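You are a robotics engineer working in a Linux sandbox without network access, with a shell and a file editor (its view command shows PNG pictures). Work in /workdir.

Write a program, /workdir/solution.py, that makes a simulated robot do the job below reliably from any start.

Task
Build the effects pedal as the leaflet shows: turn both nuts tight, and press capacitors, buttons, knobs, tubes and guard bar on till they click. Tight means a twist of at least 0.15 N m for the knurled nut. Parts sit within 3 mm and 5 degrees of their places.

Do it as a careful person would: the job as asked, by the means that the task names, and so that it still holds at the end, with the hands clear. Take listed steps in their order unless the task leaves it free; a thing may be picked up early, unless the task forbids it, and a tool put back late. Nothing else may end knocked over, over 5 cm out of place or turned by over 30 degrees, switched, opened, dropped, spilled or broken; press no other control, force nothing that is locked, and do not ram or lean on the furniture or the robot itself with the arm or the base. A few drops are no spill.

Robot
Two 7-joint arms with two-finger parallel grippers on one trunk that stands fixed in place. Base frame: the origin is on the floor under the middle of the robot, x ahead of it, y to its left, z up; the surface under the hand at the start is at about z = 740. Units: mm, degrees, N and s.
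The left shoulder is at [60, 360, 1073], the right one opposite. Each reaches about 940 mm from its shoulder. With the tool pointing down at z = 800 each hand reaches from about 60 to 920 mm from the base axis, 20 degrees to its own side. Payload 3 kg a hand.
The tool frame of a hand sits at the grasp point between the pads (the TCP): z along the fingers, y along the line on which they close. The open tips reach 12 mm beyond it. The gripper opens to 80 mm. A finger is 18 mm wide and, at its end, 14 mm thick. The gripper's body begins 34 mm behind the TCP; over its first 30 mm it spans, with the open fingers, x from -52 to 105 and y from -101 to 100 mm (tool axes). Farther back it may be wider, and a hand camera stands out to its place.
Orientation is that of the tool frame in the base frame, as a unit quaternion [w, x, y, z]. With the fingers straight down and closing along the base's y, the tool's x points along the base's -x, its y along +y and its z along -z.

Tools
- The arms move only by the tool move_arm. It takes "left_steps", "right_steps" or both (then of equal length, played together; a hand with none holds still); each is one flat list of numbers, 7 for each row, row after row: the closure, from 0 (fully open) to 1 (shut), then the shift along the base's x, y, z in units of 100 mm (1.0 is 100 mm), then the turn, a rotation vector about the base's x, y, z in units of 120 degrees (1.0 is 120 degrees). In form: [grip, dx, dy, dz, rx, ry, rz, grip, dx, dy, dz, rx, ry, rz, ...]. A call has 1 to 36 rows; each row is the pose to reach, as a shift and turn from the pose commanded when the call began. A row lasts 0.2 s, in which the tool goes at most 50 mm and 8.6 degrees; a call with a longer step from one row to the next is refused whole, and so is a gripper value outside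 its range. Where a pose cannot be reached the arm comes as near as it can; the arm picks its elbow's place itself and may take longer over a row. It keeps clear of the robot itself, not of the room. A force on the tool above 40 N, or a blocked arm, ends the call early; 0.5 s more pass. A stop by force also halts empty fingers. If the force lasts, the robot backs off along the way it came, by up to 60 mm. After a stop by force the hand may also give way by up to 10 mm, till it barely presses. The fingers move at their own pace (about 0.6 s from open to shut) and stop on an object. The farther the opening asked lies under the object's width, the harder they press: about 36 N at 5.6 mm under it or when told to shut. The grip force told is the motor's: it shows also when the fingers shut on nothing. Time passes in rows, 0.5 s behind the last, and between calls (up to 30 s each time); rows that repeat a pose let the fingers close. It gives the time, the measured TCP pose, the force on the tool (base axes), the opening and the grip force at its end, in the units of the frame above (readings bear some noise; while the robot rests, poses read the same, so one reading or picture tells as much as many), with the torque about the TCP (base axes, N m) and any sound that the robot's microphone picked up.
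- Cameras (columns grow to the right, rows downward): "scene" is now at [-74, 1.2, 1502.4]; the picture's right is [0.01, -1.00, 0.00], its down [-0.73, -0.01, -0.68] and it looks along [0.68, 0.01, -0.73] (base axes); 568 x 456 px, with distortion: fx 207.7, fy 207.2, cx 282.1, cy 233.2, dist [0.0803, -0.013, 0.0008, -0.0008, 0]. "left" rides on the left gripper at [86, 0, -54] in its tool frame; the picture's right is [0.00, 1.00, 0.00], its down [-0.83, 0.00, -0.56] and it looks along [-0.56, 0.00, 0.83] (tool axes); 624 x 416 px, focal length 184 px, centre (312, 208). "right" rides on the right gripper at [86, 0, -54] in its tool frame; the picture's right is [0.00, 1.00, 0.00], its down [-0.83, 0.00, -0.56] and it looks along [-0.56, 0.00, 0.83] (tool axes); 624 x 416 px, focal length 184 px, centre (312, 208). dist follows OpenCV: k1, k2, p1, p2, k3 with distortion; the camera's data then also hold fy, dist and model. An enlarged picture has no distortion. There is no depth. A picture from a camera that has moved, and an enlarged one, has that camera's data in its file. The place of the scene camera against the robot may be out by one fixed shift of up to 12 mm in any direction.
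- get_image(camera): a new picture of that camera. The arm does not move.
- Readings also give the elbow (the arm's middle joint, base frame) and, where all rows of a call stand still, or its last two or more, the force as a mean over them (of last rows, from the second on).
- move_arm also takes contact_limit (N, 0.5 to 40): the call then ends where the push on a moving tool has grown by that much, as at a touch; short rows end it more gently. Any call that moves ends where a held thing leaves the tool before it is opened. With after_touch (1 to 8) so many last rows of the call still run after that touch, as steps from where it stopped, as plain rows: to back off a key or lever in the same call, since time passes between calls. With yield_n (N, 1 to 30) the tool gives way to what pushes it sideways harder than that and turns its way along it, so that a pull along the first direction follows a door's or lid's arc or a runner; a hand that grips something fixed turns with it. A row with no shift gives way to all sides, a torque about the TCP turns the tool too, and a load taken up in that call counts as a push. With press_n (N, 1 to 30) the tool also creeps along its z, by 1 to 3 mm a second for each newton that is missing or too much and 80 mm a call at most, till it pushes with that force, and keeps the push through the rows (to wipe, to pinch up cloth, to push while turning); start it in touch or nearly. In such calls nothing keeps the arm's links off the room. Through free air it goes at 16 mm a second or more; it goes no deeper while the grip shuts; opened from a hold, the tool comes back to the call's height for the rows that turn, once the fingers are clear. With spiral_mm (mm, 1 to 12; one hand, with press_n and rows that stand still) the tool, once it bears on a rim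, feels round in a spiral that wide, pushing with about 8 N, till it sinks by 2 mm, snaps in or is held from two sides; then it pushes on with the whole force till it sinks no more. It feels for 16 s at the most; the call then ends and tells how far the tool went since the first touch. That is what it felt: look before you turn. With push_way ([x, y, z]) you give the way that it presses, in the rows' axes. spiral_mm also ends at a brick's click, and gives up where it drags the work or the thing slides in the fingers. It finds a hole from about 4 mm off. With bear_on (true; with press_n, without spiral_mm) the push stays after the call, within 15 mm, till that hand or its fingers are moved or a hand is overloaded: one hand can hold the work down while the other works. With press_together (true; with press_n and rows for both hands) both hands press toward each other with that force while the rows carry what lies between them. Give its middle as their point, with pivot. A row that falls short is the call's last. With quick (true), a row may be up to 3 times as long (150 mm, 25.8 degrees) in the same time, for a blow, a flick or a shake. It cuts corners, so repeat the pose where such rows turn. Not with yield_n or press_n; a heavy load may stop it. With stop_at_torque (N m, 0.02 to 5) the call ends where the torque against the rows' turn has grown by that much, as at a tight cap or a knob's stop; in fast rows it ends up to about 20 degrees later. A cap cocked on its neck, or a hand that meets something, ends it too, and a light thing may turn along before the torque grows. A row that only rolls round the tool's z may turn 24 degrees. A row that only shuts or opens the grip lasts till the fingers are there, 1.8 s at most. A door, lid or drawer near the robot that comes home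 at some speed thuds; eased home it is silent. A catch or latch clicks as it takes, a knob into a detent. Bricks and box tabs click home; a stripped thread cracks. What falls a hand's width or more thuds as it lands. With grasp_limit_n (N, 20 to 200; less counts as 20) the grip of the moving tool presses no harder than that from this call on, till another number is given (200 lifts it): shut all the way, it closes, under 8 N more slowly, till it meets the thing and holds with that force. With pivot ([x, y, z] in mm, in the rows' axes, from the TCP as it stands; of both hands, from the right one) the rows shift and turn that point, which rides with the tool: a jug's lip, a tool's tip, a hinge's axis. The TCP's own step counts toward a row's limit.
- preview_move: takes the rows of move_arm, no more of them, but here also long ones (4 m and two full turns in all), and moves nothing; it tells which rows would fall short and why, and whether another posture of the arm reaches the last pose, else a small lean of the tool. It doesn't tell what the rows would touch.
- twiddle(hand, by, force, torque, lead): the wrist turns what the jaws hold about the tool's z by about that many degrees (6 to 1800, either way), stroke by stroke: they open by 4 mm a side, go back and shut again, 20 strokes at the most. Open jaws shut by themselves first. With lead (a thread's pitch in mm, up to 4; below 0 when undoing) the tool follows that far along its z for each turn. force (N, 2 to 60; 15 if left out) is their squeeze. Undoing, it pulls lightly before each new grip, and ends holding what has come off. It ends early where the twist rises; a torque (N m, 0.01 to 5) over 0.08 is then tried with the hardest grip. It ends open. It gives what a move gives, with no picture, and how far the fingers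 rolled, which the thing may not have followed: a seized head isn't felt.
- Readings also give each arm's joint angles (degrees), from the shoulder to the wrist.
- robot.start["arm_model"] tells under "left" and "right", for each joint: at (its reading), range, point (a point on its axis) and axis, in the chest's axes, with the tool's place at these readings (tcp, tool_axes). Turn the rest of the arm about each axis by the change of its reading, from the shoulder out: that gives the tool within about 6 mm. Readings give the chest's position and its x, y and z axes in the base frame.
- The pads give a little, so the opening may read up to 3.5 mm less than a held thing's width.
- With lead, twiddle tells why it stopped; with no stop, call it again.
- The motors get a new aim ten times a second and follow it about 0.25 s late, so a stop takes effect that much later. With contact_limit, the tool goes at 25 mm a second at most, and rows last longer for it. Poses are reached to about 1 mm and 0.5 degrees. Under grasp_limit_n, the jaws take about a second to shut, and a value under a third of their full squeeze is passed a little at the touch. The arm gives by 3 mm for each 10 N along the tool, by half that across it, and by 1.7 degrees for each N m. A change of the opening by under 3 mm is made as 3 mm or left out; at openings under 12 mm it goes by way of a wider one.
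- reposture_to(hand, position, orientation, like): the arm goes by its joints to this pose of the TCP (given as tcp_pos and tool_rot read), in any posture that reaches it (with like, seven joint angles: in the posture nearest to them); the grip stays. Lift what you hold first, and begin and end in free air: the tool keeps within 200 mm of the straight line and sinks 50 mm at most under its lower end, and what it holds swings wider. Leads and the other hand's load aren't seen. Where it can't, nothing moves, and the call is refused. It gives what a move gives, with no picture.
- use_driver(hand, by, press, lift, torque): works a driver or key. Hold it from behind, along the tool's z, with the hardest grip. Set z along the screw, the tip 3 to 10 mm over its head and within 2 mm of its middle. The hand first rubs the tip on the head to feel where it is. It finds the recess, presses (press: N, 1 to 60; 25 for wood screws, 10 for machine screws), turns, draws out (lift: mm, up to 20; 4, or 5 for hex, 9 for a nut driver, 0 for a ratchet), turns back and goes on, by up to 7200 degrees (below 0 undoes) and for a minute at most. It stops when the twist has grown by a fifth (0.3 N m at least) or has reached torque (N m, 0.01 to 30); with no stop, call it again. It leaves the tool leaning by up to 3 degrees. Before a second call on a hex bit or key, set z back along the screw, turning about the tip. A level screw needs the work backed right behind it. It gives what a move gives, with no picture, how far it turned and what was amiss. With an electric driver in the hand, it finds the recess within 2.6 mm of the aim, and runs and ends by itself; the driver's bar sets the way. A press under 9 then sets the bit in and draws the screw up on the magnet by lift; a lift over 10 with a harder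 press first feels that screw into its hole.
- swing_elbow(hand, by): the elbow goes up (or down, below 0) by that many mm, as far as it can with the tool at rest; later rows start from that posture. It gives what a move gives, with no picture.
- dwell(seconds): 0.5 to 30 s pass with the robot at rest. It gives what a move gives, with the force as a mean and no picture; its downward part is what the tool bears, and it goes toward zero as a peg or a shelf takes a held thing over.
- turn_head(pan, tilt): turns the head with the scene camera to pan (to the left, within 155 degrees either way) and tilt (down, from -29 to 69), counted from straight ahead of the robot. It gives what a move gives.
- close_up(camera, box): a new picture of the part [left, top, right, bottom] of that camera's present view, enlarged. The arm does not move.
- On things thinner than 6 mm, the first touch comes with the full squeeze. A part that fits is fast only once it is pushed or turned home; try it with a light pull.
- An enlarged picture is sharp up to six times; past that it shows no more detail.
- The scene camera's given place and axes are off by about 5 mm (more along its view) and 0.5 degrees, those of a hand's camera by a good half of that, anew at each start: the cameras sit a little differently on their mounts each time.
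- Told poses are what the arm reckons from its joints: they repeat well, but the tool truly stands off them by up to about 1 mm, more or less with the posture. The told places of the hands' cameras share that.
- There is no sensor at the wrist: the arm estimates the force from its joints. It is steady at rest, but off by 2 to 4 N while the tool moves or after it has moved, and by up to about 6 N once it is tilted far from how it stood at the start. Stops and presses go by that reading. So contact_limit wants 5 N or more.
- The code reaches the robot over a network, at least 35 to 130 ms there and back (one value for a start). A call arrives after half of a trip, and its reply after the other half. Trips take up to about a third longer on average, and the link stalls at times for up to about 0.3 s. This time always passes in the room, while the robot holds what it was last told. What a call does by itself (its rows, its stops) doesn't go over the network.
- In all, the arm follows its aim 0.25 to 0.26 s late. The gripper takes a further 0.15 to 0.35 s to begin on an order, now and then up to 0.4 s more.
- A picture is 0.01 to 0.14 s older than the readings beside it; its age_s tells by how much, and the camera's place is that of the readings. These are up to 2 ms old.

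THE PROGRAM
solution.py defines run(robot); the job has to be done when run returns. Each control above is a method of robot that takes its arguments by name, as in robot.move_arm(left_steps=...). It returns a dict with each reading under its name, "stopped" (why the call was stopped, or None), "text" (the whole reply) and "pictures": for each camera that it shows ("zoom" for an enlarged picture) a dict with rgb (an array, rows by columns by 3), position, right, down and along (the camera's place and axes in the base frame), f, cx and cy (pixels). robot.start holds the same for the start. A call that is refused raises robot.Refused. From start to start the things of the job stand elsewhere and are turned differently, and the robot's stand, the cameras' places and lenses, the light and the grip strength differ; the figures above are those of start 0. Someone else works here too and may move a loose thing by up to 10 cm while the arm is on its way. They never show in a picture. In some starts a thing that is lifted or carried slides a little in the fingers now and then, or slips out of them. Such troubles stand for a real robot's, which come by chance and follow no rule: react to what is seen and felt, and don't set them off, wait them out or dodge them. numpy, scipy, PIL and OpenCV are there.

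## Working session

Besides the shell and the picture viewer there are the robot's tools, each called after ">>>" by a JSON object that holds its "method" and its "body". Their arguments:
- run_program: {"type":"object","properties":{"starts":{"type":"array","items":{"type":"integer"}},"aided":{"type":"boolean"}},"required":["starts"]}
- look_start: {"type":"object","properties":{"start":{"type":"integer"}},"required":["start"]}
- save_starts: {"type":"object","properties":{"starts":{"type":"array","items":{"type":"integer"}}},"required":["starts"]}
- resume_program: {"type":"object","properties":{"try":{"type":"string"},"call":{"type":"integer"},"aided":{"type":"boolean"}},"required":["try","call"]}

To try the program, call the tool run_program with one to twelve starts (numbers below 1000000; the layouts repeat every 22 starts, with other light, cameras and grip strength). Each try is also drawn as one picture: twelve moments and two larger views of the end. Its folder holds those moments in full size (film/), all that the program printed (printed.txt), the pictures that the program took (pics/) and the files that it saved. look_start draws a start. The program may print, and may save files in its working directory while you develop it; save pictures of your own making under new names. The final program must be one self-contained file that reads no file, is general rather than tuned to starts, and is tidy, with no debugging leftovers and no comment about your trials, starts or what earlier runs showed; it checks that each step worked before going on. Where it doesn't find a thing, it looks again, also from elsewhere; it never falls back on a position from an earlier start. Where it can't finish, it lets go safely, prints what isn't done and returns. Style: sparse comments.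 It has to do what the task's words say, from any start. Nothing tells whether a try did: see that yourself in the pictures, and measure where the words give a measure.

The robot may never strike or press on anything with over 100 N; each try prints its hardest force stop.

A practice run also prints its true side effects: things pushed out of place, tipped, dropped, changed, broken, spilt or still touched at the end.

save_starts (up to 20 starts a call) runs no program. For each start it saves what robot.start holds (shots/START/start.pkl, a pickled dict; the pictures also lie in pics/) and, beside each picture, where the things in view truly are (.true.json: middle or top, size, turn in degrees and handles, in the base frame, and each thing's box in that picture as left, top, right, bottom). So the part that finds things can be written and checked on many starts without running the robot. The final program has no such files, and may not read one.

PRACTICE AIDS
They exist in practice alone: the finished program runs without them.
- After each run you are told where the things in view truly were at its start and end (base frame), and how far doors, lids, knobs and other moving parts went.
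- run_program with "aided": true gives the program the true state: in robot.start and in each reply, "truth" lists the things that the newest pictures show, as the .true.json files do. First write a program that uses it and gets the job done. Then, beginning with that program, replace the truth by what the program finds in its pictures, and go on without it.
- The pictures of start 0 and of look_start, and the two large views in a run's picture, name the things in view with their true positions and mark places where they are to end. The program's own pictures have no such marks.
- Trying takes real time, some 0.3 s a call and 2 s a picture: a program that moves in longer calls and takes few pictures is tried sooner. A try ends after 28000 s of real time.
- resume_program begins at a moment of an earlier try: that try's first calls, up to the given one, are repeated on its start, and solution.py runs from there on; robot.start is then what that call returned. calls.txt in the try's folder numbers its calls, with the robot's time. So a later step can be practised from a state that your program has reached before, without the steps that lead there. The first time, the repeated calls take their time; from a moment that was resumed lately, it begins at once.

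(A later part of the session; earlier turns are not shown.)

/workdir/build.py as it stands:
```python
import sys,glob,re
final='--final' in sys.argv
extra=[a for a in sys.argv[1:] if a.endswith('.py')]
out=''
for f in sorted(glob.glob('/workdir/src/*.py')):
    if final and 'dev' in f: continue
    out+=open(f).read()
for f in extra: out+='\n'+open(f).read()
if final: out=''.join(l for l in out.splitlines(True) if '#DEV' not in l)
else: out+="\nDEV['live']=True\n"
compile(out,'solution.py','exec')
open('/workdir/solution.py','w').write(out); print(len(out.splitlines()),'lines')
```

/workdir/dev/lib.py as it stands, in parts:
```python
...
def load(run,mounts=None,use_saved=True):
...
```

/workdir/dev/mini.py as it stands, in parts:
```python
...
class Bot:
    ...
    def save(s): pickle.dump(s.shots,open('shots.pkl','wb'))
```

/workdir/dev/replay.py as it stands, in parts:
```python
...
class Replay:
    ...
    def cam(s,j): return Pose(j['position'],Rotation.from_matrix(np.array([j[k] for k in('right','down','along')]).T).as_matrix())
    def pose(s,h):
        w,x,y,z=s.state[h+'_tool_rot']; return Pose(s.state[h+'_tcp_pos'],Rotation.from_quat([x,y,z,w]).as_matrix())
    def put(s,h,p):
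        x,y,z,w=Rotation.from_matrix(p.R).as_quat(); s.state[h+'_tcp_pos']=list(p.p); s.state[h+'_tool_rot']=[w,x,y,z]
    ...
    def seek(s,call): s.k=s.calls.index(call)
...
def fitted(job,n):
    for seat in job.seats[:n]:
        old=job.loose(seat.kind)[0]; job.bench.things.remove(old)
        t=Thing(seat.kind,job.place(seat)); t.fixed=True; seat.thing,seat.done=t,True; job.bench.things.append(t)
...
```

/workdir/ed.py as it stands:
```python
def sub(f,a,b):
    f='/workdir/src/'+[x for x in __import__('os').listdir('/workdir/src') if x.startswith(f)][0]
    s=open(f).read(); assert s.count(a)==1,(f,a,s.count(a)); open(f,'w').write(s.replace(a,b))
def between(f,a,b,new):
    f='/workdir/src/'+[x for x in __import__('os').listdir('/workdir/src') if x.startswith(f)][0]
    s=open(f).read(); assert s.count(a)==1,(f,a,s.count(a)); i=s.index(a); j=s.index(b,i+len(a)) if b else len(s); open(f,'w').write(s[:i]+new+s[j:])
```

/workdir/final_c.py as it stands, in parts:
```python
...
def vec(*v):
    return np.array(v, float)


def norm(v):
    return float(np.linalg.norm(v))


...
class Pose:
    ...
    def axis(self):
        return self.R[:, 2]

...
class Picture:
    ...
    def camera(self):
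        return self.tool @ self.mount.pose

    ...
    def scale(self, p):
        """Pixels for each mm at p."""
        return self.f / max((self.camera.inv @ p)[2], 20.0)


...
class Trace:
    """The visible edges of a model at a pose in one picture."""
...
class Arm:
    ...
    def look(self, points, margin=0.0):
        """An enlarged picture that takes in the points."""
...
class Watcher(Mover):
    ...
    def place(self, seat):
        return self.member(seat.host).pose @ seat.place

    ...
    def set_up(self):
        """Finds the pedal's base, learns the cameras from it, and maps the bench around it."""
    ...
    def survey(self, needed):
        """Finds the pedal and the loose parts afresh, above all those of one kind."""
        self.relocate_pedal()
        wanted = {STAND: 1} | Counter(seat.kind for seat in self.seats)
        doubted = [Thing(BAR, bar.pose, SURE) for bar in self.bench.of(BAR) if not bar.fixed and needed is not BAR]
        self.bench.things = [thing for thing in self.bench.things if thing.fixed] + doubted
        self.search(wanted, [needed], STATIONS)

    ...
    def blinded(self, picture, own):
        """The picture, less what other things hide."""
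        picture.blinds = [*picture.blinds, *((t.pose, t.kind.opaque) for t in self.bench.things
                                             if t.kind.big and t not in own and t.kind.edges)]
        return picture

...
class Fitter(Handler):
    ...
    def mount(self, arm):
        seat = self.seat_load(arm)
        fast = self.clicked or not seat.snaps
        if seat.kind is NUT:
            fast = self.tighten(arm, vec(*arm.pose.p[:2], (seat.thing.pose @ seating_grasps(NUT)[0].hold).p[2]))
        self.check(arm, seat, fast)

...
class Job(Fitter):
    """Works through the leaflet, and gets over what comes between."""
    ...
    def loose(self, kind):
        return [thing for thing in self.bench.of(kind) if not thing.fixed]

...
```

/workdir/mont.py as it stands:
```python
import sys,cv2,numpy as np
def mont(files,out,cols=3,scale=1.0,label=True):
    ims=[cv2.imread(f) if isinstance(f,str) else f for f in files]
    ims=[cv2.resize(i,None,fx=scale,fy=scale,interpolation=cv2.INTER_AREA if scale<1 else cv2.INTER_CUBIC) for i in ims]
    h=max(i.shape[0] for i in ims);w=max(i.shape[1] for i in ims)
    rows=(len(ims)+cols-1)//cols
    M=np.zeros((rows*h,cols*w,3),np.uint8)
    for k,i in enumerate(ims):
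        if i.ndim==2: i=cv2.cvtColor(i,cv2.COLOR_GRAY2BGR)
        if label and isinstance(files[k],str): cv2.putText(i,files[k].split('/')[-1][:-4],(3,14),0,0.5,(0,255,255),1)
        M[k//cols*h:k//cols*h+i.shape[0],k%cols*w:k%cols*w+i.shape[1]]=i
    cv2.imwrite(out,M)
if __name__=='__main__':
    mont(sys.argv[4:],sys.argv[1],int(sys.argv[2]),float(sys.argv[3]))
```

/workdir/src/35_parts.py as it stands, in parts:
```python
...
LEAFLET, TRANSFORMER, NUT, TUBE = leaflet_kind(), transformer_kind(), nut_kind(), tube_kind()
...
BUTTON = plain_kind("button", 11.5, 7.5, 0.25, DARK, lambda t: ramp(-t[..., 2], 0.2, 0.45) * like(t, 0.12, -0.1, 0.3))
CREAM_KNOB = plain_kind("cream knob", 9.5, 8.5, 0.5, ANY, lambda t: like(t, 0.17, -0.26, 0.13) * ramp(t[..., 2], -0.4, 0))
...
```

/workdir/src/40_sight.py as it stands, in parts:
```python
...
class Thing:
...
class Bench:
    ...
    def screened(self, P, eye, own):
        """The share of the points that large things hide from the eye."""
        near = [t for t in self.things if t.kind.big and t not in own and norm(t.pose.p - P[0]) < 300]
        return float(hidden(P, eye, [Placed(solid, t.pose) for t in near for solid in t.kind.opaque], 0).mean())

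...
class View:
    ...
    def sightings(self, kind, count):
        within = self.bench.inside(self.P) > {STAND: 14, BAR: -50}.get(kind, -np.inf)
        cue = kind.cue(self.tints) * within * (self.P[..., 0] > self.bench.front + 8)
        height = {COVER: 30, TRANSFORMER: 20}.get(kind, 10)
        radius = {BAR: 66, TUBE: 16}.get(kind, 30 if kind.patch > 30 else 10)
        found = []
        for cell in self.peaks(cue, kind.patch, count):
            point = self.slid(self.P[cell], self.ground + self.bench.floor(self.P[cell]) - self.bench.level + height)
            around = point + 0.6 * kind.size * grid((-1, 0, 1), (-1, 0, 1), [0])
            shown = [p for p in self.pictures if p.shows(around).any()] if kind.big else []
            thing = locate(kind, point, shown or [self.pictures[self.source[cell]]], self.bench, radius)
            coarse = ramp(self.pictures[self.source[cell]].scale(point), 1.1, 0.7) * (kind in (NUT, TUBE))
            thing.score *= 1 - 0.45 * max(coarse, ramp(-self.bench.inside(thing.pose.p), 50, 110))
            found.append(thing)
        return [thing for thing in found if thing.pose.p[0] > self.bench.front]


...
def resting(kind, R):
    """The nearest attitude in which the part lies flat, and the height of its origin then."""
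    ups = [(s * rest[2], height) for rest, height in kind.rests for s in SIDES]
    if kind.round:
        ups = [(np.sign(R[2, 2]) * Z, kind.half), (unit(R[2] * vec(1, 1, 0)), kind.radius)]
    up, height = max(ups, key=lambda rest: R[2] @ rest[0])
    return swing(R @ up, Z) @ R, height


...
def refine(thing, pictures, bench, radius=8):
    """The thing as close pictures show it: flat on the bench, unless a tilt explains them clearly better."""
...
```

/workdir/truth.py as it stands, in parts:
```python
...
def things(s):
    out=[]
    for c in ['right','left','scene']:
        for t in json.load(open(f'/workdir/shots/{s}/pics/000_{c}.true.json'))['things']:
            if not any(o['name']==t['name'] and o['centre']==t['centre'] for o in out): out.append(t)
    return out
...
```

View /tmp/m1.png

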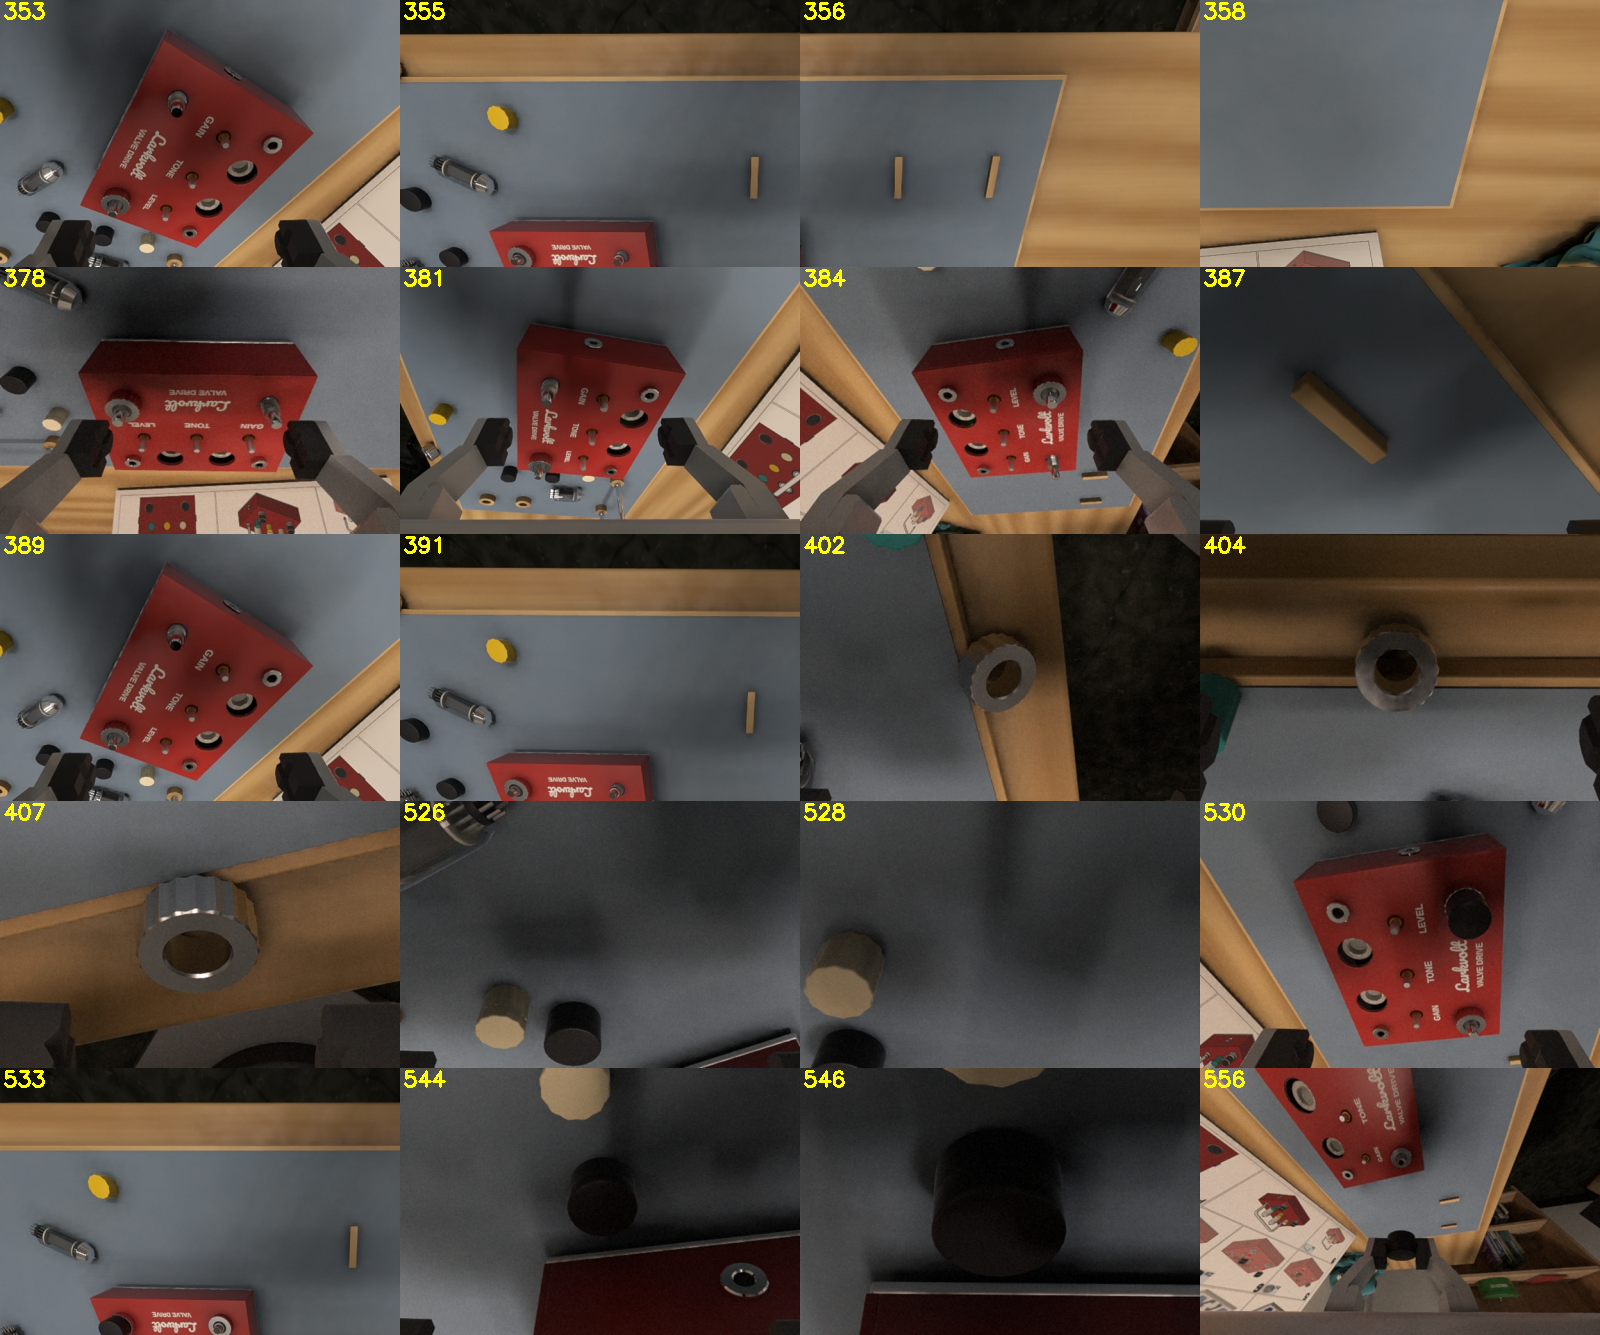

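View /tmp/m.png

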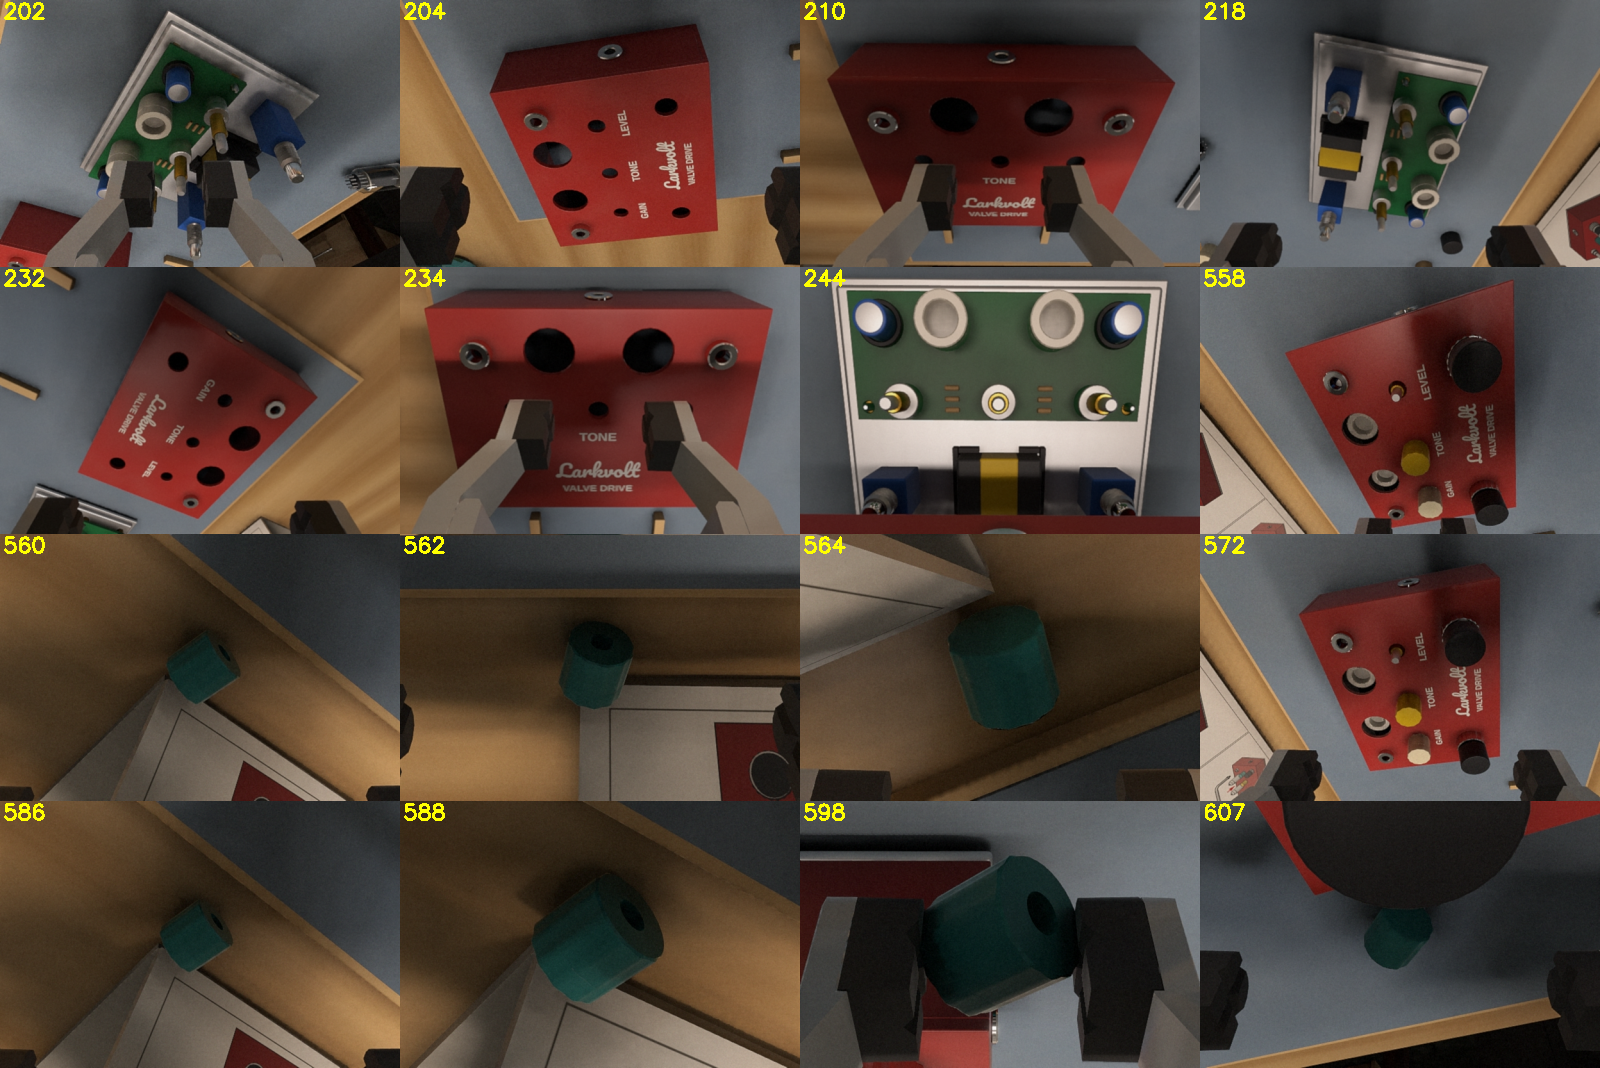

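```bash
cd /workdir/dev && cat > r6.py <<'E'
from replay import *
r=Replay('035_start127',127%22); job=Job(r); job.set_up()
fitted(job,5)
nut=min(job.loose(NUT),key=lambda t:t.score); print(nut.pose.p,nut.pose.axis)
for call in (351,402,404):
    r.seek(call); j=json.load(open(r.fs[r.k][:-3]+'json')); 
    for arm in job.arms:
        t=r.cam(j)@r.mount[arm.name].inv
    arm=job.arms[1]; r.put('right',r.cam(j)@r.mount['right'].inv); job.rig.state=dict(r.state)
    p=arm.look(nut.points,32)
    s=refine(nut,[job.blinded(p,[nut])],job.bench,10); print(call,p.camera.p,s.score,s.pose.p,s.pose.axis,[ (k.name,refine(Thing(k,s.pose),[p],job.bench).score) for k in (BUTTON,CREAM_KNOB)])
    im=p.rgb.astype(np.uint8).copy()
    for q in Trace(p,NUT,s.pose).uv: cv2.circle(im,tuple(int(v) for v in q),1,(255,0,0),-1)
    for q in Trace(p,NUT,nut.pose).uv: cv2.circle(im,tuple(int(v) for v in q),1,(0,255,0),-1)
    Image.fromarray(im).save(f'/tmp/p{call}.png')
E
python r6.py | tail -5; cd ..; python mont.py /tmp/m.png 3 0.8 /tmp/p351.png /tmp/p402.png /tmp/p404.png
```

```text
stock guard 1.00 [ 792. -189.  792.] circu 0.82 [559. 267. 755.] trans 0.96 [608.  50. 761.] cover 0.95 [747. 272. 748.] tube 1.13 [592. -68. 759.] tube 1.08 [ 714. -180.  759.] butto 1.00 [ 687. -124.  757.] butto 1.00 [800. -31. 756.] capac 0.98 [524. 158. 756.] capac 0.97 [ 596. -191.  756.] teal  0.92 [ 521. -162.  757.] yello 0.79 [548.  -6. 757.] nut 0.94 [821. -83. 754.] cream 0.89 [ 740. -108.  757.] nut 0.59 [ 509. -102.  745.]
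[ 509.04 -102.14  745.06] [-0.01  0.01  1.  ]
351 [556.88 359.28 867.98] 0.0 [ 499.04 -102.14  744.88] [ 0. -0.  1.] [('button', 0.0), ('cream knob', 0.0)]
402 [ 495.51 -178.88  858.15] 0.6453750265596935 [ 508.89 -106.91  754.88] [-0.24 -0.41  0.88] [('button', 0.23098183475178913), ('cream knob', 0.3121852998676595)]
404 [ 406.28 -104.57  841.79] 0.46175061725479977 [ 508.01 -104.87  753.83] [ 0. -0.  1.] [('button', 0.5117107491650476), ('cream knob', 0.18103288467447534)]
```

View /tmp/m.png

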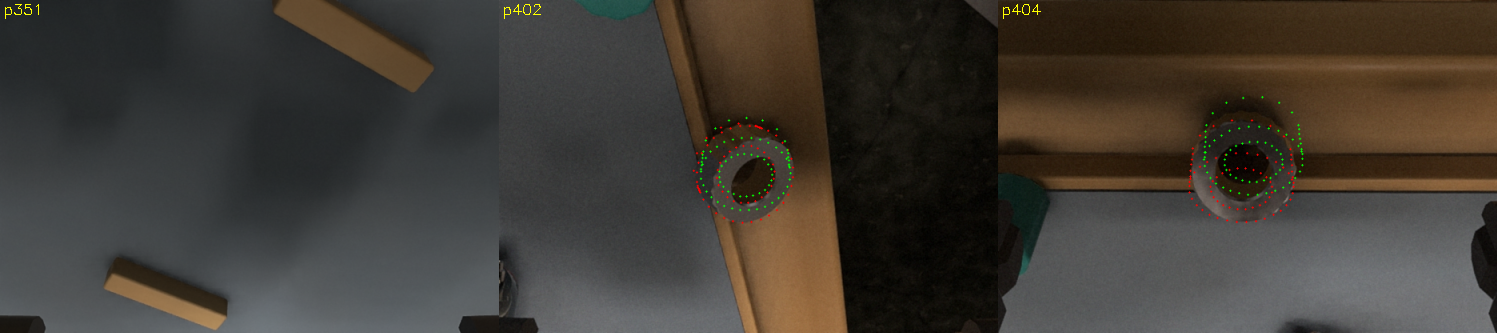

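```bash
cd /workdir/dev && cat > r7.py <<'E'
from replay import *
import sys
old=lib.locate
def loc(kind,point,pictures,bench,radius):
    th=old(kind,point,pictures,bench,radius)
    if kind is NUT and th.score>0.45: print('  NUT',pictures[0].id,th.pose.p.round(),round(th.score,2),th.pose.axis.round(1),'scale',round(pictures[0].scale(th.pose.p),2))
    return th
lib.locate=loc
lib.SURE=0.62
r=Replay('035_start127',127%22); job=Job(r); job.set_up(); print('next',r.calls[r.k])
fitted(job,5); s=job.seats[5]; t=Thing(NUT,job.place(s)); t.fixed=True; s.thing,s.done=t,True; job.bench.things.append(t)
r.seek(353); job.survey(NUT); print('next',r.calls[r.k])
E
python r7.py 2>&1| grep -E 'NUT|stock|next|diverged' | sed 's/guard.*cream//'
```

```text
  NUT 17 [817. -83. 754.] 0.74 [-0.  0.  1.] scale 1.88
  NUT 24 [821. -83. 754.] 0.94 [ 0. -0.  1.] scale 1.88
  NUT 22 [ 509. -102.  745.] 0.59 [-0.  0.  1.] scale 1.66
  NUT 24 [ 738. -112.  761.] 0.48 [-0.1  1.   0. ] scale 2.13
stock  0.89 [ 740. -108.  757.] nut 0.59 [ 509. -102.  745.]
stock  0.89 [ 740. -108.  757.] nut 0.59 [ 509. -102.  745.]
  NUT 41 [505. -97. 752.] 0.58 [-1.   0.1 -0.1] scale 1.33
  NUT 47 [ 508. -102.  754.] 0.63 [-0.1  0.   1. ] scale 1.57
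  NUT 47 [597. 290. 754.] 0.94 [-0.1 -0.   1. ] scale 1.1
stock  0.89 [ 740. -108.  757.] nut 0.93 [597. 290. 754.]
next 52
  (diverged at call 353 [684.08  75.2  895.72] [699.02   0.96 894.35] )
  (diverged at call 355 [ 640.14  210.82 1061.02] [687.86 -62.3  986.1 ] )
stock guard 0.62 [ 792. -189.  792.]
  (diverged at call 361 [ 639.46 -130.2  1058.03] [ 639.86  211.59 1059.4 ] )
  (diverged at call 367 [ 779.9   270.53 1010.04] [ 639.74 -131.09 1059.56] )
  NUT 361 [640. -29. 761.] 0.52 [-1.   0.1 -0. ] scale 1.32
  NUT 362 [ 510. -103.  754.] 0.73 [-0. -0.  1.] scale 1.7
  NUT 367 [673. -57. 761.] 0.73 [-1.   0.2  0. ] scale 0.89
stock  0.84 [ 740. -108.  757.] nut 0.73 [ 510. -103.  754.]
next 368
```

```bash
cd /workdir && cat > /tmp/e.py <<'E'
from ed import *
sub('40','''            found.append(thing)
        return [thing for thing in found if thing.pose.p[0] > self.bench.front]''','''            if kind.round:
                thing.score = min(thing.score, 1.6 - 1.5 * self.bench.screened(thing.points, self.eye, []))
            found.append(thing)
        return [thing for thing in found if thing.pose.p[0] > self.bench.front]''')
E
PYTHONPATH=/workdir python /tmp/e.py && python build.py && cd dev && sed -i "s/'scale',round(pictures\[0\].scale(th.pose.p),2))/'scale',round(pictures[0].scale(th.pose.p),2),'screened',bench.screened(th.points,pictures[0].camera.p,[]))/" r7.py && python r7.py 2>&1| grep -E 'NUT|stock|next|diverged' | sed 's/guard.*cream//'; cat lib.py | head -30; cat ../src/10_geometry.py | sed -n 90,168p
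```

```text
2608 lines
  NUT 17 [817. -83. 754.] 0.74 [-0.  0.  1.] scale 1.88 screened 0.0
  NUT 24 [821. -83. 754.] 0.94 [ 0. -0.  1.] scale 1.88 screened 0.0
  NUT 22 [ 509. -102.  745.] 0.59 [-0.  0.  1.] scale 1.66 screened 0.0
  NUT 24 [ 738. -112.  761.] 0.48 [-0.1  1.   0. ] scale 2.13 screened 0.0
stock  0.89 [ 740. -108.  757.] nut 0.59 [ 509. -102.  745.]
stock  0.89 [ 740. -108.  757.] nut 0.59 [ 509. -102.  745.]
  NUT 41 [505. -97. 752.] 0.58 [-1.   0.1 -0.1] scale 1.33 screened 0.0
  NUT 47 [ 508. -102.  754.] 0.63 [-0.1  0.   1. ] scale 1.57 screened 0.0
  NUT 47 [597. 290. 754.] 0.94 [-0.1 -0.   1. ] scale 1.1 screened 0.625
stock  0.89 [ 740. -108.  757.] nut 0.66 [597. 290. 754.]
next 52
  (diverged at call 353 [684.08  75.2  895.72] [699.02   0.96 894.35] )
  (diverged at call 355 [ 640.14  210.82 1061.02] [687.86 -62.3  986.1 ] )
stock guard 0.62 [ 792. -189.  792.]
  (diverged at call 361 [ 639.46 -130.2  1058.03] [ 639.86  211.59 1059.4 ] )
  (diverged at call 367 [ 779.9   270.53 1010.04] [ 639.74 -131.09 1059.56] )
  NUT 361 [640. -29. 761.] 0.52 [-1.   0.1 -0. ] scale 1.32 screened 0.0
  NUT 362 [ 510. -103.  754.] 0.73 [-0. -0.  1.] scale 1.7 screened 0.0
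  NUT 367 [673. -57. 761.] 0.73 [-1.   0.2  0. ] scale 0.89 screened 1.0
stock  0.84 [ 740. -108.  757.] nut 0.73 [ 510. -103.  754.]
next 368
import sys,glob,pickle,os,importlib,types
sys.path.insert(0,'/workdir'); sys.path.insert(0,'/workdir/dev')
from mont import mont
for _f in sorted(glob.glob('/workdir/src/*.py')): exec(compile(open(_f).read(),_f,'exec'))
np.set_printoptions(precision=2,suppress=True,linewidth=170)
def bgr(pic,g=0.7): return np.ascontiguousarray((255*(pic.rgb[...,::-1]/255.)**g).astype(np.uint8))
def overlay(pic,model,pose,im=None,col=None,up=1):
    im=bgr(pic) if im is None else im
    t=Trace(pic,model,pose)
    if len(t.P)==0: return im
    t.match(2); m=t.misses(pose)
    for uv,w,e in zip(t.uv,t.weight,m):
        cv2.circle(im,(int(round(uv[0]*4)),int(round(uv[1]*4))),4,col or ((0,255,0) if w>0.5 and abs(e)<1.5 else (255,0,255)),-1,cv2.LINE_AA,2)
    return im
def crop(im,uv,w,h,z=1):
    M=np.array([[z,0,w/2-z*uv[0]],[0,z,h/2-z*uv[1]]],float); return cv2.warpAffine(im,M,(w,h),flags=cv2.INTER_LINEAR)
def orthop(pic,O,ex,ey,ru,rv,res=0.2,grid=10):
    u=np.arange(ru[0],ru[1],res); v=np.arange(rv[1],rv[0],-res)
    P=np.array(O,float)+u[None,:,None]*np.array(ex,float)+v[:,None,None]*np.array(ey,float)
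    im=cv2.remap(bgr(pic),pic.project(P).astype(np.float32),None,cv2.INTER_CUBIC)
    o=im.copy()
    for g in range(int(np.ceil(ru[0]/grid))*grid,int(ru[1])+1,grid):
        x=int(round((g-ru[0])/res)); cv2.line(o,(x,0),(x,im.shape[0]),(0,255,0),1); cv2.putText(im,str(g),(x+2,10),0,0.35,(0,255,255))
    for g in range(int(np.ceil(rv[0]/grid))*grid,int(rv[1])+1,grid):
        y=int(round((rv[1]-g)/res)); cv2.line(o,(0,y),(im.shape[1],y),(0,255,0),1); cv2.putText(im,str(g),(1,y-2),0,0.35,(0,255,255))
    return cv2.addWeighted(im,0.75,o,0.25,0)
def fitdims(dims,items,mounts,reaches=(4,2.5,1.5,1,0.6,0.5),fixed=()):
    """items: list of (pose,[pics]); fits dims, poses, mounts"""
    keys=[k for k in dims if k not in fixed]; dims=dict(dims); poses=[i[1] for i in items]
    nm=len(mounts); d0=dict(dims); base=[m.error for m in mounts]
    def nudged(self, d):
        return Pose(self.p + d[:3], spin(d[3:6]) @ self.R)

    def toward(self, other, share):
        return self.nudged(share * self.gap(other))

    def gap(self, other):
        return np.r_[other.p - self.p, rotvec(other.R @ self.R.T)]


class Box:
    def __init__(self, x, y, z):
        self.lo, self.hi = np.sort(np.array([x, y, z], float)).T

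    @cached_property
    def points(self):
        P = grid(*(np.linspace(a, b, int((b - a) / 12) + 2) for a, b in zip(self.lo, self.hi)))
        return P[self.distance(P) > -0.01]

    def span(self, eye, rays, inset):
        rays = np.where(abs(rays) < 1e-9, 1e-9, rays)
        a, b = (self.lo + inset - eye) / rays, (self.hi - inset - eye) / rays
        return np.minimum(a, b).max(-1), np.maximum(a, b).min(-1)

    def distance(self, P):
        d = np.maximum(self.lo - P, P - self.hi)
        return np.linalg.norm(np.maximum(d, 0), axis=-1) + np.minimum(d.max(-1), 0)


class Post:
    """An upright cylinder."""

    def __init__(self, r, z, at=(0, 0)):
        self.r, self.z, self.at = r, z, np.array(at, float)

    @cached_property
    def points(self):
        levels = np.linspace(*self.z, int((self.z[1] - self.z[0]) / 12) + 2)
        return vec(*[vec(*self.at, z) + self.r * heading(a) for z in levels for a in range(0, 360, 45)])

    def span(self, eye, rays, inset):
        e, d = eye[:2] - self.at, rays[..., :2]
        a, b = (d * d).sum(-1) + 1e-12, d @ e
        disc = b * b - a * (e @ e - (self.r - inset) ** 2)
        root = np.sqrt(np.maximum(disc, 0))
        dz = np.where(abs(rays[..., 2]) < 1e-9, 1e-9, rays[..., 2])
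        lo, hi = (self.z[0] + inset - eye[2]) / dz, (self.z[1] - inset - eye[2]) / dz
        near = np.maximum((-b - root) / a, np.minimum(lo, hi))
        far = np.minimum((-b + root) / a, np.maximum(lo, hi))
        return near, np.where(disc > 0, far, -np.inf)

    def distance(self, P):
        radial = np.linalg.norm(P[..., :2] - self.at, axis=-1) - self.r
        axial = np.maximum(self.z[0] - P[..., 2], P[..., 2] - self.z[1])
        outside = np.hypot(np.maximum(radial, 0), np.maximum(axial, 0))
        return outside + np.minimum(np.maximum(radial, axial), 0)


class Placed:
    def __init__(self, solid, pose):
        self.solid, self.pose = solid, pose

    @property
    def points(self):
        return self.pose @ self.solid.points

    def span(self, eye, rays, inset):
        return self.solid.span(self.pose.inv @ eye, rays @ self.pose.R, inset)

    def distance(self, P):
        return self.solid.distance(self.pose.inv @ P)


def hidden(P, eye, solids, inset):
    out = np.zeros(P.shape[:-1], bool)
    for solid in solids:
        near, far = solid.span(eye, P - eye, inset)
        out |= (near < far) & (near < 1) & (far > 0)
    return out
```

```bash
cd /workdir && cat > /tmp/e.py <<'E'
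from ed import *
sub('40','1.6 - 1.5 * self.bench','1.2 - 1.1 * self.bench')
E
PYTHONPATH=/workdir python /tmp/e.py && python build.py && ls shots/1 shots/1/pics && python - <<'E'
import json
j=json.load(open('/workdir/shots/1/pics/000_scene.true.json')); print(str(j)[:700])
E
```

```text
2608 lines
shots/1:
pics
start.pkl

shots/1/pics:
000_left.json
000_left.png
000_left.true.json
000_right.json
000_right.png
000_right.true.json
000_scene.json
000_scene.png
000_scene.true.json
{'time_s': 0.0, 'things': [{'name': 'circuit board', 'centre': [500.0, 285.0, 778.0], 'size': [136.0, 56.0, 43.0], 'yaw': -90.0, 'tilt': 0, 'foot_top_z': [757.0, 800.0], 'box': [206, 226, 244, 242]}, {'name': 'transformer', 'centre': [507.0, 155.0, 761.0], 'size': [40.0, 30.0, 24.0], 'yaw': 94.0, 'tilt': 0, 'foot_top_z': [749.0, 773.0], 'box': [253, 230, 264, 240]}, {'name': 'pedal cover', 'centre': [632.0, 333.0, 772.0], 'size': [160.0, 124.0, 47.0], 'yaw': -7.0, 'tilt': 0, 'foot_top_z': [749.0, 796.0], 'handles': [[663.0, 387.0, 787.0]], 'box': [198, 190, 242, 228]}, {'name': 'blue capacitor', 'centre': [417.0, -181.0, 756.0], 'size': [14.0, 14.0, 20.0], 'yaw': 68.0, 'tilt': 90, 'foot_top_
```

```bash
cd /workdir/dev && cat > r8.py <<'E'
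from replay import *
import sys
lib.log=lambda *a:None
NAMES={'capacitor':'capacitor','button':'button','nut':'nut','tube':'tube','cream knob':'cream','yellow knob':'yellow','teal knob':'teal','transformer':'transformer'}
for run in sys.argv[1:]:
    n=int(run.split('start')[1])
    r=Replay(run,n%22); job=Job(r)
    try: job.set_up()
    except Exception as e: print(run,'EXC',e); continue
    T=[t for f in glob.glob(f'/workdir/shots/{n%22}/pics/*.true.json') for t in json.load(open(f))['things']]
    s=''; small=[t for t in job.bench.things if t.kind.name in NAMES]
    for t in small:
        d=min([norm(vec(*u['centre'][:2])-t.pose.p[:2]) for u in T if NAMES[t.kind.name] in u['name']] or [999])
        if d>12 or t.score<0.7: s+=f' | {t.kind.name[:4]} {t.score:.2f} {t.pose.p.round()} d={d:.0f}'
    print(run,len(small),'next',r.calls[r.k],s,flush=True)
E
time (ls ../runs | grep -E '^03[35]' | xargs -P 2 -n 6 sh -c 'OMP_NUM_THREADS=1 python r8.py "$@" 2>&1' _ )
```

```text
033_start118 12 next 29 
033_start112 12 next 29 
033_start113 12 next 41 
033_start119 12 next 52 
033_start114 12 next 29 
033_start120 12 next 29 
033_start115 12 next 29 
033_start121 12 next 52  | tran 0.64 [495. -68. 756.] d=7
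033_start116 12 next 29 
033_start122 12 next 29 
033_start117 12 next 29 
033_start123 12 next 40 
035_start101 12 next 29 
035_start128 12 next 28 
035_start115 12 next 29 
035_start129 12 next 41 
035_start124 12 next 41 
035_start130 12 next 41  | crea 0.59 [ 787. -201.  760.] d=3
035_start125 12 next 41 
035_start131 12 next 29 
035_start126 12 next 29 
035_start132 12 next 41  | capa 0.60 [724.  54. 756.] d=1
035_start127 12 next 29  | nut 0.59 [ 509. -102.  745.] d=1
035_start133 12 next 29 
real	3m29.278s
user	6m39.591s
sys	0m1.414s
```

```bash
cd /workdir/runs && grep -h "slipped" 0{2,3}*/printed.txt | sort | uniq -c | sort -rn; grep -c "slipped" 0{2,3}*/printed.txt | grep -v ':0'; ls -d 0{2,3}* | wc -l; cat ../src/30_arms.py
```

```text
      4 Setback: the nut slipped out of the right hand.
      2 Setback: the guard bar slipped out of the right hand.
      1 Setback: the transformer slipped out of the left hand.
      1 Setback: the cover slipped out of the left hand.
      1 Setback: the capacitor slipped out of the right hand.
032_start101/printed.txt:1
032_start110/printed.txt:2
033_start112/printed.txt:1
033_start115/printed.txt:1
033_start118/printed.txt:2
035_start131/printed.txt:2
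104


# ---------------------------------------------------------------- the arms

DOWN = np.diag([-1.0, 1.0, -1.0])
TIP, PAD, FINGER = 12.1, 8.75, 14.1
EYE = vec(85.7, 0, -53.8)


class Trouble(Exception):
    """Something went otherwise than planned."""


class Lost(Trouble):
    """Things are no longer where they were seen."""


class Stuck(Exception):
    """The job can't be finished."""


def downward(yaw):
    return turn(Z, yaw) @ DOWN


def hand_solids(width):
    steps = ((0, FINGER, -6.4, TIP), (8, 20, -15, -6.4), (9, 26, -34, -15))
    fingers = [Box((-PAD, PAD), (s * (width / 2 + a), s * (width / 2 + b)), (lo, hi))
               for s in (-1, 1) for a, b, lo, hi in steps]
    return fingers + [Box((-12, 12), (-101, 101), (-50, -34)), Box((-20, 20), (-101, 101), (-110, -50))]


def wrist_solids():
    return [Box((-52, 0), (-18, 18), (-90, -42)), Box((70, 106), (-13, 13), (-88, -44)), Post(48, (-135, -110)),
            Post(88, (-260, -135))]


@cache
def finger_points(width):
    levels = ((TIP, 4.5, 0, FINGER), (10.8, 7.4, 0, FINGER), (7.5, PAD, 0, FINGER), (3, PAD, 0, FINGER),
              (-2, PAD, 0, FINGER), (-7, PAD, 0, 15), (-14, 10, 12, 20), (-22, 11, 10, 26), (-29, 11, 10, 26))
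    return vec(*[(u * x, s * (width / 2 + y), z) for z, x, a, b in levels for s in (-1, 1)
                 for u in (-1, -0.35, 0.35, 1) for y in np.linspace(a, b, 4)])


def body_points():
    levels = ((11, -34, 88), (14, -46, 100), (16, -56, 101), (18, -66, 101), (20, -78, 101), (22, -89, 101), (23, -100, 101))
    P = [(s * x, y, z) for x, z, end in levels for s in (-1, 1) for y in np.linspace(-end, end, 19)]
    P += [(0, y, -34) for y in np.linspace(-88, 88, 19)] + [(0, s * end, z) for _, z, end in levels for s in (-1, 1)]
    P += list(grid((-28, -40, -52), (-18, -6, 6, 18), (-42, -58, -74, -90)))
    camera = ((88, -44), (79, -51), (70, -58), (97, -58), (84, -66), (106, -72), (60, -72), (48, -77), (36, -82))
    P += [(x, y, z) for x, z in camera for y in (-13, 0, 13)]
    P += [r * heading(a) + z * Z for r, z in ((48, -110), (88, -135), (60, -200)) for a in range(0, 360, 15)]
    return vec(*P)


BODY = body_points()


class Arm:
    def __init__(self, rig, name):
        self.rig, self.robot, self.name = rig, rig.robot, name
        self.side = 1 if name == "left" else -1
        start = self.robot.start
        chest = Pose(start["chest position"], np.array(start["chest axes"]).T)
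        self.shoulder = chest @ start["arm_model"][name]["point"][0]
        self.lens = start["pictures"][name]
        axes = Rotation.from_matrix(vec(*(self.lens[key] for key in ("right", "down", "along"))).T)
        self.mount = Mount(self.pose.inv @ Pose(self.lens["position"], axes.as_matrix()))
        self.opening, self.squeeze, self.parked = 80.0, 200, False
        self.load = self.grasp = self.in_hand = self.origin = None
        self.failures, self.balks = [], 0

    def reading(self, key):
        return self.rig.state[f"{self.name}_{key}"]

    @property
    def pose(self):
        w, x, y, z = self.reading("tool_rot")
        return Pose(self.reading("tcp_pos"), Rotation.from_quat([x, y, z, w]).as_matrix())

    @property
    def width(self):
        return float(self.reading("width"))

    @property
    def force(self):
        return np.array(self.reading("contact_force"), float)

    @property
    def wound(self):
        """How far the last joint is from the middle of its range, counted like a yaw."""
        return self.side * (self.reading("joint angles")[6] + 45)

    def azimuth(self, p):
        return bearing(p - self.shoulder)

    def wrist(self, pose):
        """The tool's lean, its yaw, and how far that yaw is from the middle of the last joint's range."""
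        tilt, azimuth = swing(-Z, pose.axis), self.azimuth(pose.p - 207 * pose.axis)
        lean, bias = rotvec(tilt), 0.2 * self.wound
        middle = azimuth - 45 * self.side - 0.9 * lean @ heading(azimuth)
        off = wrap(bearing(-(tilt.T @ pose.R)[:, 0]) - middle - bias) + bias
        return lean, middle + off, off

    def slack(self, pose):
        """How much further the arm could stretch, in mm."""
        d = pose.p - 207 * pose.axis - self.shoulder
        along = d @ pose.axis
        return 719 - np.hypot(along, norm(d - along * pose.axis) - 88)

    def strain(self, pose):
        """How awkward the pose is for the arm; infinite if it is out of reach."""
        if pose.axis[2] > -0.5 or not 4 < (slack := self.slack(pose)) < 500:
            return np.inf
        twist, across = abs(self.wrist(pose)[2]), -self.side * pose.p[1]
        if twist > 142 or across > 320:
            return np.inf
        return float(3 * ramp(slack, 35, 0) + 3 * ramp(slack, 450, 500) + twist / 150 + 3 * ramp(twist, 110, 142)
                     + 6 * ramp(across, 60, 320) + 3 * (1 + pose.axis[2]))

    def dread(self, pose):
        """A cost for each time that the arm has failed at much the same pose."""
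        return 5 * sum(norm(gap[:3]) < 15 and norm(gap[3:]) < 14 for gap in map(pose.gap, self.failures))

    def between(self, a, b, shares):
        (lean0, yaw0, _), (lean1, yaw1, _) = self.wrist(a), self.wrist(b)
        return [Pose(a.p + s * (b.p - a.p), spin(lean0 + s * (lean1 - lean0)) @ downward(yaw0 + s * (yaw1 - yaw0)))
                for s in shares]

    def leg(self, a, b, step):
        (lean0, yaw0, _), (lean1, yaw1, _) = self.wrist(a), self.wrist(b)
        n = max(norm(b.p - a.p) / step, (norm(lean1 - lean0) + 1.1 * abs(yaw1 - yaw0)) / 8)
        pace = np.ones(int(np.ceil(n + 1e-6)))
        if n > 2 and step > 10:
            pace = np.r_[0.5, pace[1:], 0.5]
        return self.between(a, b, np.cumsum(pace) / pace.sum())

    def rows(self, poses):
        start = self.pose
        return [float(v) for pose in poses for v in (1 - self.opening / 80, *(start.gap(pose) / np.repeat([100, 120], 3)))]

    def play(self, poses, **options):
        self.parked = False
        reply = self.rig.call("move_arm", **{self.name + "_steps": self.rows(poses)}, **options)
        for arm in self.rig.arms:
            if arm.load and (arm.width < 0.7 * arm.grasp.least or arm is self and "left the tool" in reply["text"]):
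                name, arm.load = arm.load.kind.name, None
                raise Lost(f"the {name} slipped out of the {arm.name} hand")
        return reply

    def path(self, goals, step):
        stops = [self.pose, *goals]
        return [pose for a, b in zip(stops, goals) for pose in self.leg(a, b, step)]

    def move(self, *goals, step=45, **options):
        """Goes through the goals; tells whether it got to the last one unstopped."""
        path = self.path(goals, step)
        while path:
            n = 1
            while n < min(35, len(path)) and norm(self.pose.gap(path[n])[3:]) < 160:
                n += 1
            rows, path = path[:n], path[n:]
            reply = self.play(rows + rows[-1:], **options)
            miss = self.pose.gap(rows[-1])
            if reply["stopped"] or norm(miss[:3]) > 4 or norm(miss[3:]) > 1.5:
                return False
        return True

    def approach(self, goal, way=-Z, stages=(5, 2, 0)):
        """Nears a goal along one way in stages, each of which works off what the joints' friction has left."""
        for short in stages:
            self.move(goal.shifted(-short * way), step=20)

    @property
    def twisted(self):
        return abs(self.reading("joint angles")[2]) > 70

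    def untwist(self):
        """Brings the elbow back up over the line from the shoulder to the hand."""
        like = [-self.side * self.azimuth(self.pose.p), 5, 0, 130, 0, 50, 0]
        try:
            self.rig.call("reposture_to", hand=self.name, position=list(self.reading("tcp_pos")),
                          orientation=list(self.reading("tool_rot")), like=like)
        except Trouble:
            self.rig.call("swing_elbow", hand=self.name, by=150)

    def roll(self, p, off):
        """Turns the tool, upright at a point, to a place in the last joint's range."""
        _, yaw, before = self.wrist(self.pose)
        self.move(Pose(p, downward(yaw - before + off)))

    def grip(self, opening, squeeze=200):
        self.opening = float(np.clip(opening, 0, 80))
        options = {"grasp_limit_n": squeeze} if squeeze != self.squeeze else {}
        self.squeeze = squeeze
        self.play([self.pose] * 3, **options)
        return self.width

    def look(self, points, margin=0.0):
        """An enlarged picture that takes in the points."""
        height, width = self.lens["rgb"].shape[:2]
        v = (self.pose @ self.mount.pose).inv @ np.reshape(points, (-1, 3))
        depth = np.maximum(v[:, 2:], 30)
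        uv = vec(self.lens["cx"], self.lens["cy"]) + self.lens["f"] * v[:, :2] / depth
        pad = self.lens["f"] * margin / depth * np.linalg.norm(v, axis=1, keepdims=True) / depth
        lo, hi, full = (uv - pad).min(0), (uv + pad).max(0), vec(width, height)
        size = full * np.clip(((hi - lo) / full).max(), 1 / 6, 1)
        corner = np.clip((lo + hi - size) / 2, 0, full - size)
        reply = self.rig.call("close_up", camera=self.name, box=[int(round(v)) for v in (*corner, *(corner + size))])
        blinds = [(arm.pose, hand_solids(arm.width)) for arm in self.rig.arms]
        picture = Picture(reply["pictures"]["zoom"], self.mount, self.pose, blinds)
        note_picture(picture, self)  #DEV
        return picture


class Rig:
    def __init__(self, robot):
        self.robot, self.state, self.heard = robot, dict(robot.start), ""
        self.arms = self.left, self.right = Arm(self, "left"), Arm(self, "right")

    def other(self, arm):
        return self.right if arm is self.left else self.left

    def call(self, tool, **arguments):
        try:
            reply = getattr(self.robot, tool)(**arguments)
        except self.robot.Refused as refusal:
            raise Trouble(f"{tool} was refused: {refusal}") from refusal
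        self.state.update(reply)
        self.heard += reply["text"]
        note_call(tool, arguments, reply)  #DEV
        return reply
```

```bash
cd /workdir/runs && for r in 033_start118 035_start131; do echo $r; awk '$1>=270 && $1<=365 {printf "%s(%s,%s) ", $1,$2,substr($4,1,1)}' $r/calls.txt; echo; done; ls 033_start118
```

```text
033_start118
270(522.7,m) 271(523.7,m) 272(524.7,m) 273(525.7,m) 274(526.7,m) 275(529.0,m) 276(531.2,m) 277(531.3,c) 278(534.0,m) 279(534.2,c) 280(536.7,m) 281(536.8,c) 282(537.9,m) 283(539.1,m) 284(540.1,m) 285(541.1,m) 286(542.7,m) 287(544.4,m) 288(545.8,m) 289(547.6,m) 290(550.1,m) 291(550.2,c) 292(554.1,m) 293(557.0,m) 294(557.1,c) 295(557.2,c) 296(557.3,c) 297(557.4,c) 298(560.4,m) 299(563.5,m) 300(563.7,c) 301(563.9,c) 302(564.0,c) 303(564.1,c) 304(576.9,m) 305(577.0,c) 306(579.5,m) 307(579.6,c) 308(580.7,m) 309(581.9,m) 310(583.0,m) 311(584.0,m) 312(585.6,m) 313(587.2,m) 314(588.6,m) 315(590.2,m) 316(591.9,m) 317(593.8,m) 318(593.9,c) 319(597.9,m) 320(600.7,m) 321(600.8,c) 322(600.9,c) 323(601.0,c) 324(601.1,c) 325(604.2,m) 326(607.2,m) 327(607.3,c) 328(607.4,c) 329(607.6,c) 330(607.7,c) 331(621.3,m) 332(621.4,c) 333(624.0,m) 334(624.1,c) 335(625.1,m) 336(626.4,m) 337(627.4,m) 338(628.5,m) 339(630.1,m) 340(631.7,m) 341(633.1,m) 342(634.8,m) 343(638.1,m) 344(638.2,c) 345(638.5,c) 346(640.1,m) 347(640.2,c) 348(640.4,c) 349(641.7,m) 350(642.7,m) 351(643.8,m) 352(645.9,m) 353(647.5,m) 354(652.1,m) 355(653.9,m) 356(659.1,m) 357(662.9,m) 358(664.5,m) 359(669.8,m) 360(673.6,m) 361(675.4,m) 362(680.7,m) 363(684.5,m) 364(686.1,m) 365(691.3,m) 
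035_start131
270(449.4,m) 271(453.1,m) 272(455.4,m) 273(460.6,m) 274(464.3,m) 275(466.3,m) 276(471.4,m) 277(475.9,m) 278(478.2,m) 279(483.3,m) 280(487.1,m) 281(488.8,m) 282(494.0,m) 283(498.5,m) 284(500.6,m) 285(505.7,m) 286(509.4,m) 287(511.2,m) 288(516.3,m) 289(520.1,m) 290(521.6,m) 291(526.7,m) 292(530.5,m) 293(532.2,m) 294(538.1,m) 295(541.9,m) 296(544.2,m) 297(549.3,m) 298(553.0,m) 299(555.0,m) 300(560.1,m) 301(563.9,m) 302(565.4,m) 303(570.6,m) 304(574.3,m) 305(576.0,m) 306(577.8,m) 307(579.5,m) 308(581.8,m) 309(583.5,m) 310(585.2,m) 311(587.0,m) 312(588.7,m) 313(591.9,m) 314(593.8,m) 315(594.8,m) 316(595.7,m) 317(596.6,m) 318(597.6,m) 319(598.5,m) 320(599.4,m) 321(600.4,m) 322(602.3,m) 323(604.5,m) 324(604.5,c) 325(607.4,m) 326(607.5,c) 327(610.2,m) 328(610.2,c) 329(611.2,m) 330(612.4,m) 331(613.3,m) 332(614.3,m) 333(615.8,m) 334(617.3,m) 335(618.7,m) 336(620.0,m) 337(622.5,m) 338(622.5,c) 339(626.1,m) 340(629.2,m) 341(629.2,c) 342(629.3,c) 343(629.4,c) 344(629.4,c) 345(632.9,m) 346(635.4,m) 347(635.5,c) 348(635.5,c) 349(635.5,c) 350(635.6,c) 351(651.6,m) 352(651.6,c) 353(654.4,m) 354(654.4,c) 355(655.4,m) 356(656.6,m) 357(657.5,m) 358(658.5,m) 359(660.0,m) 360(661.5,m) 361(662.9,m) 362(664.6,m) 363(667.2,m) 364(667.2,c) 365(670.8,m) 
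calls.txt
film
film.png
pics
printed.txt
solution.py
```

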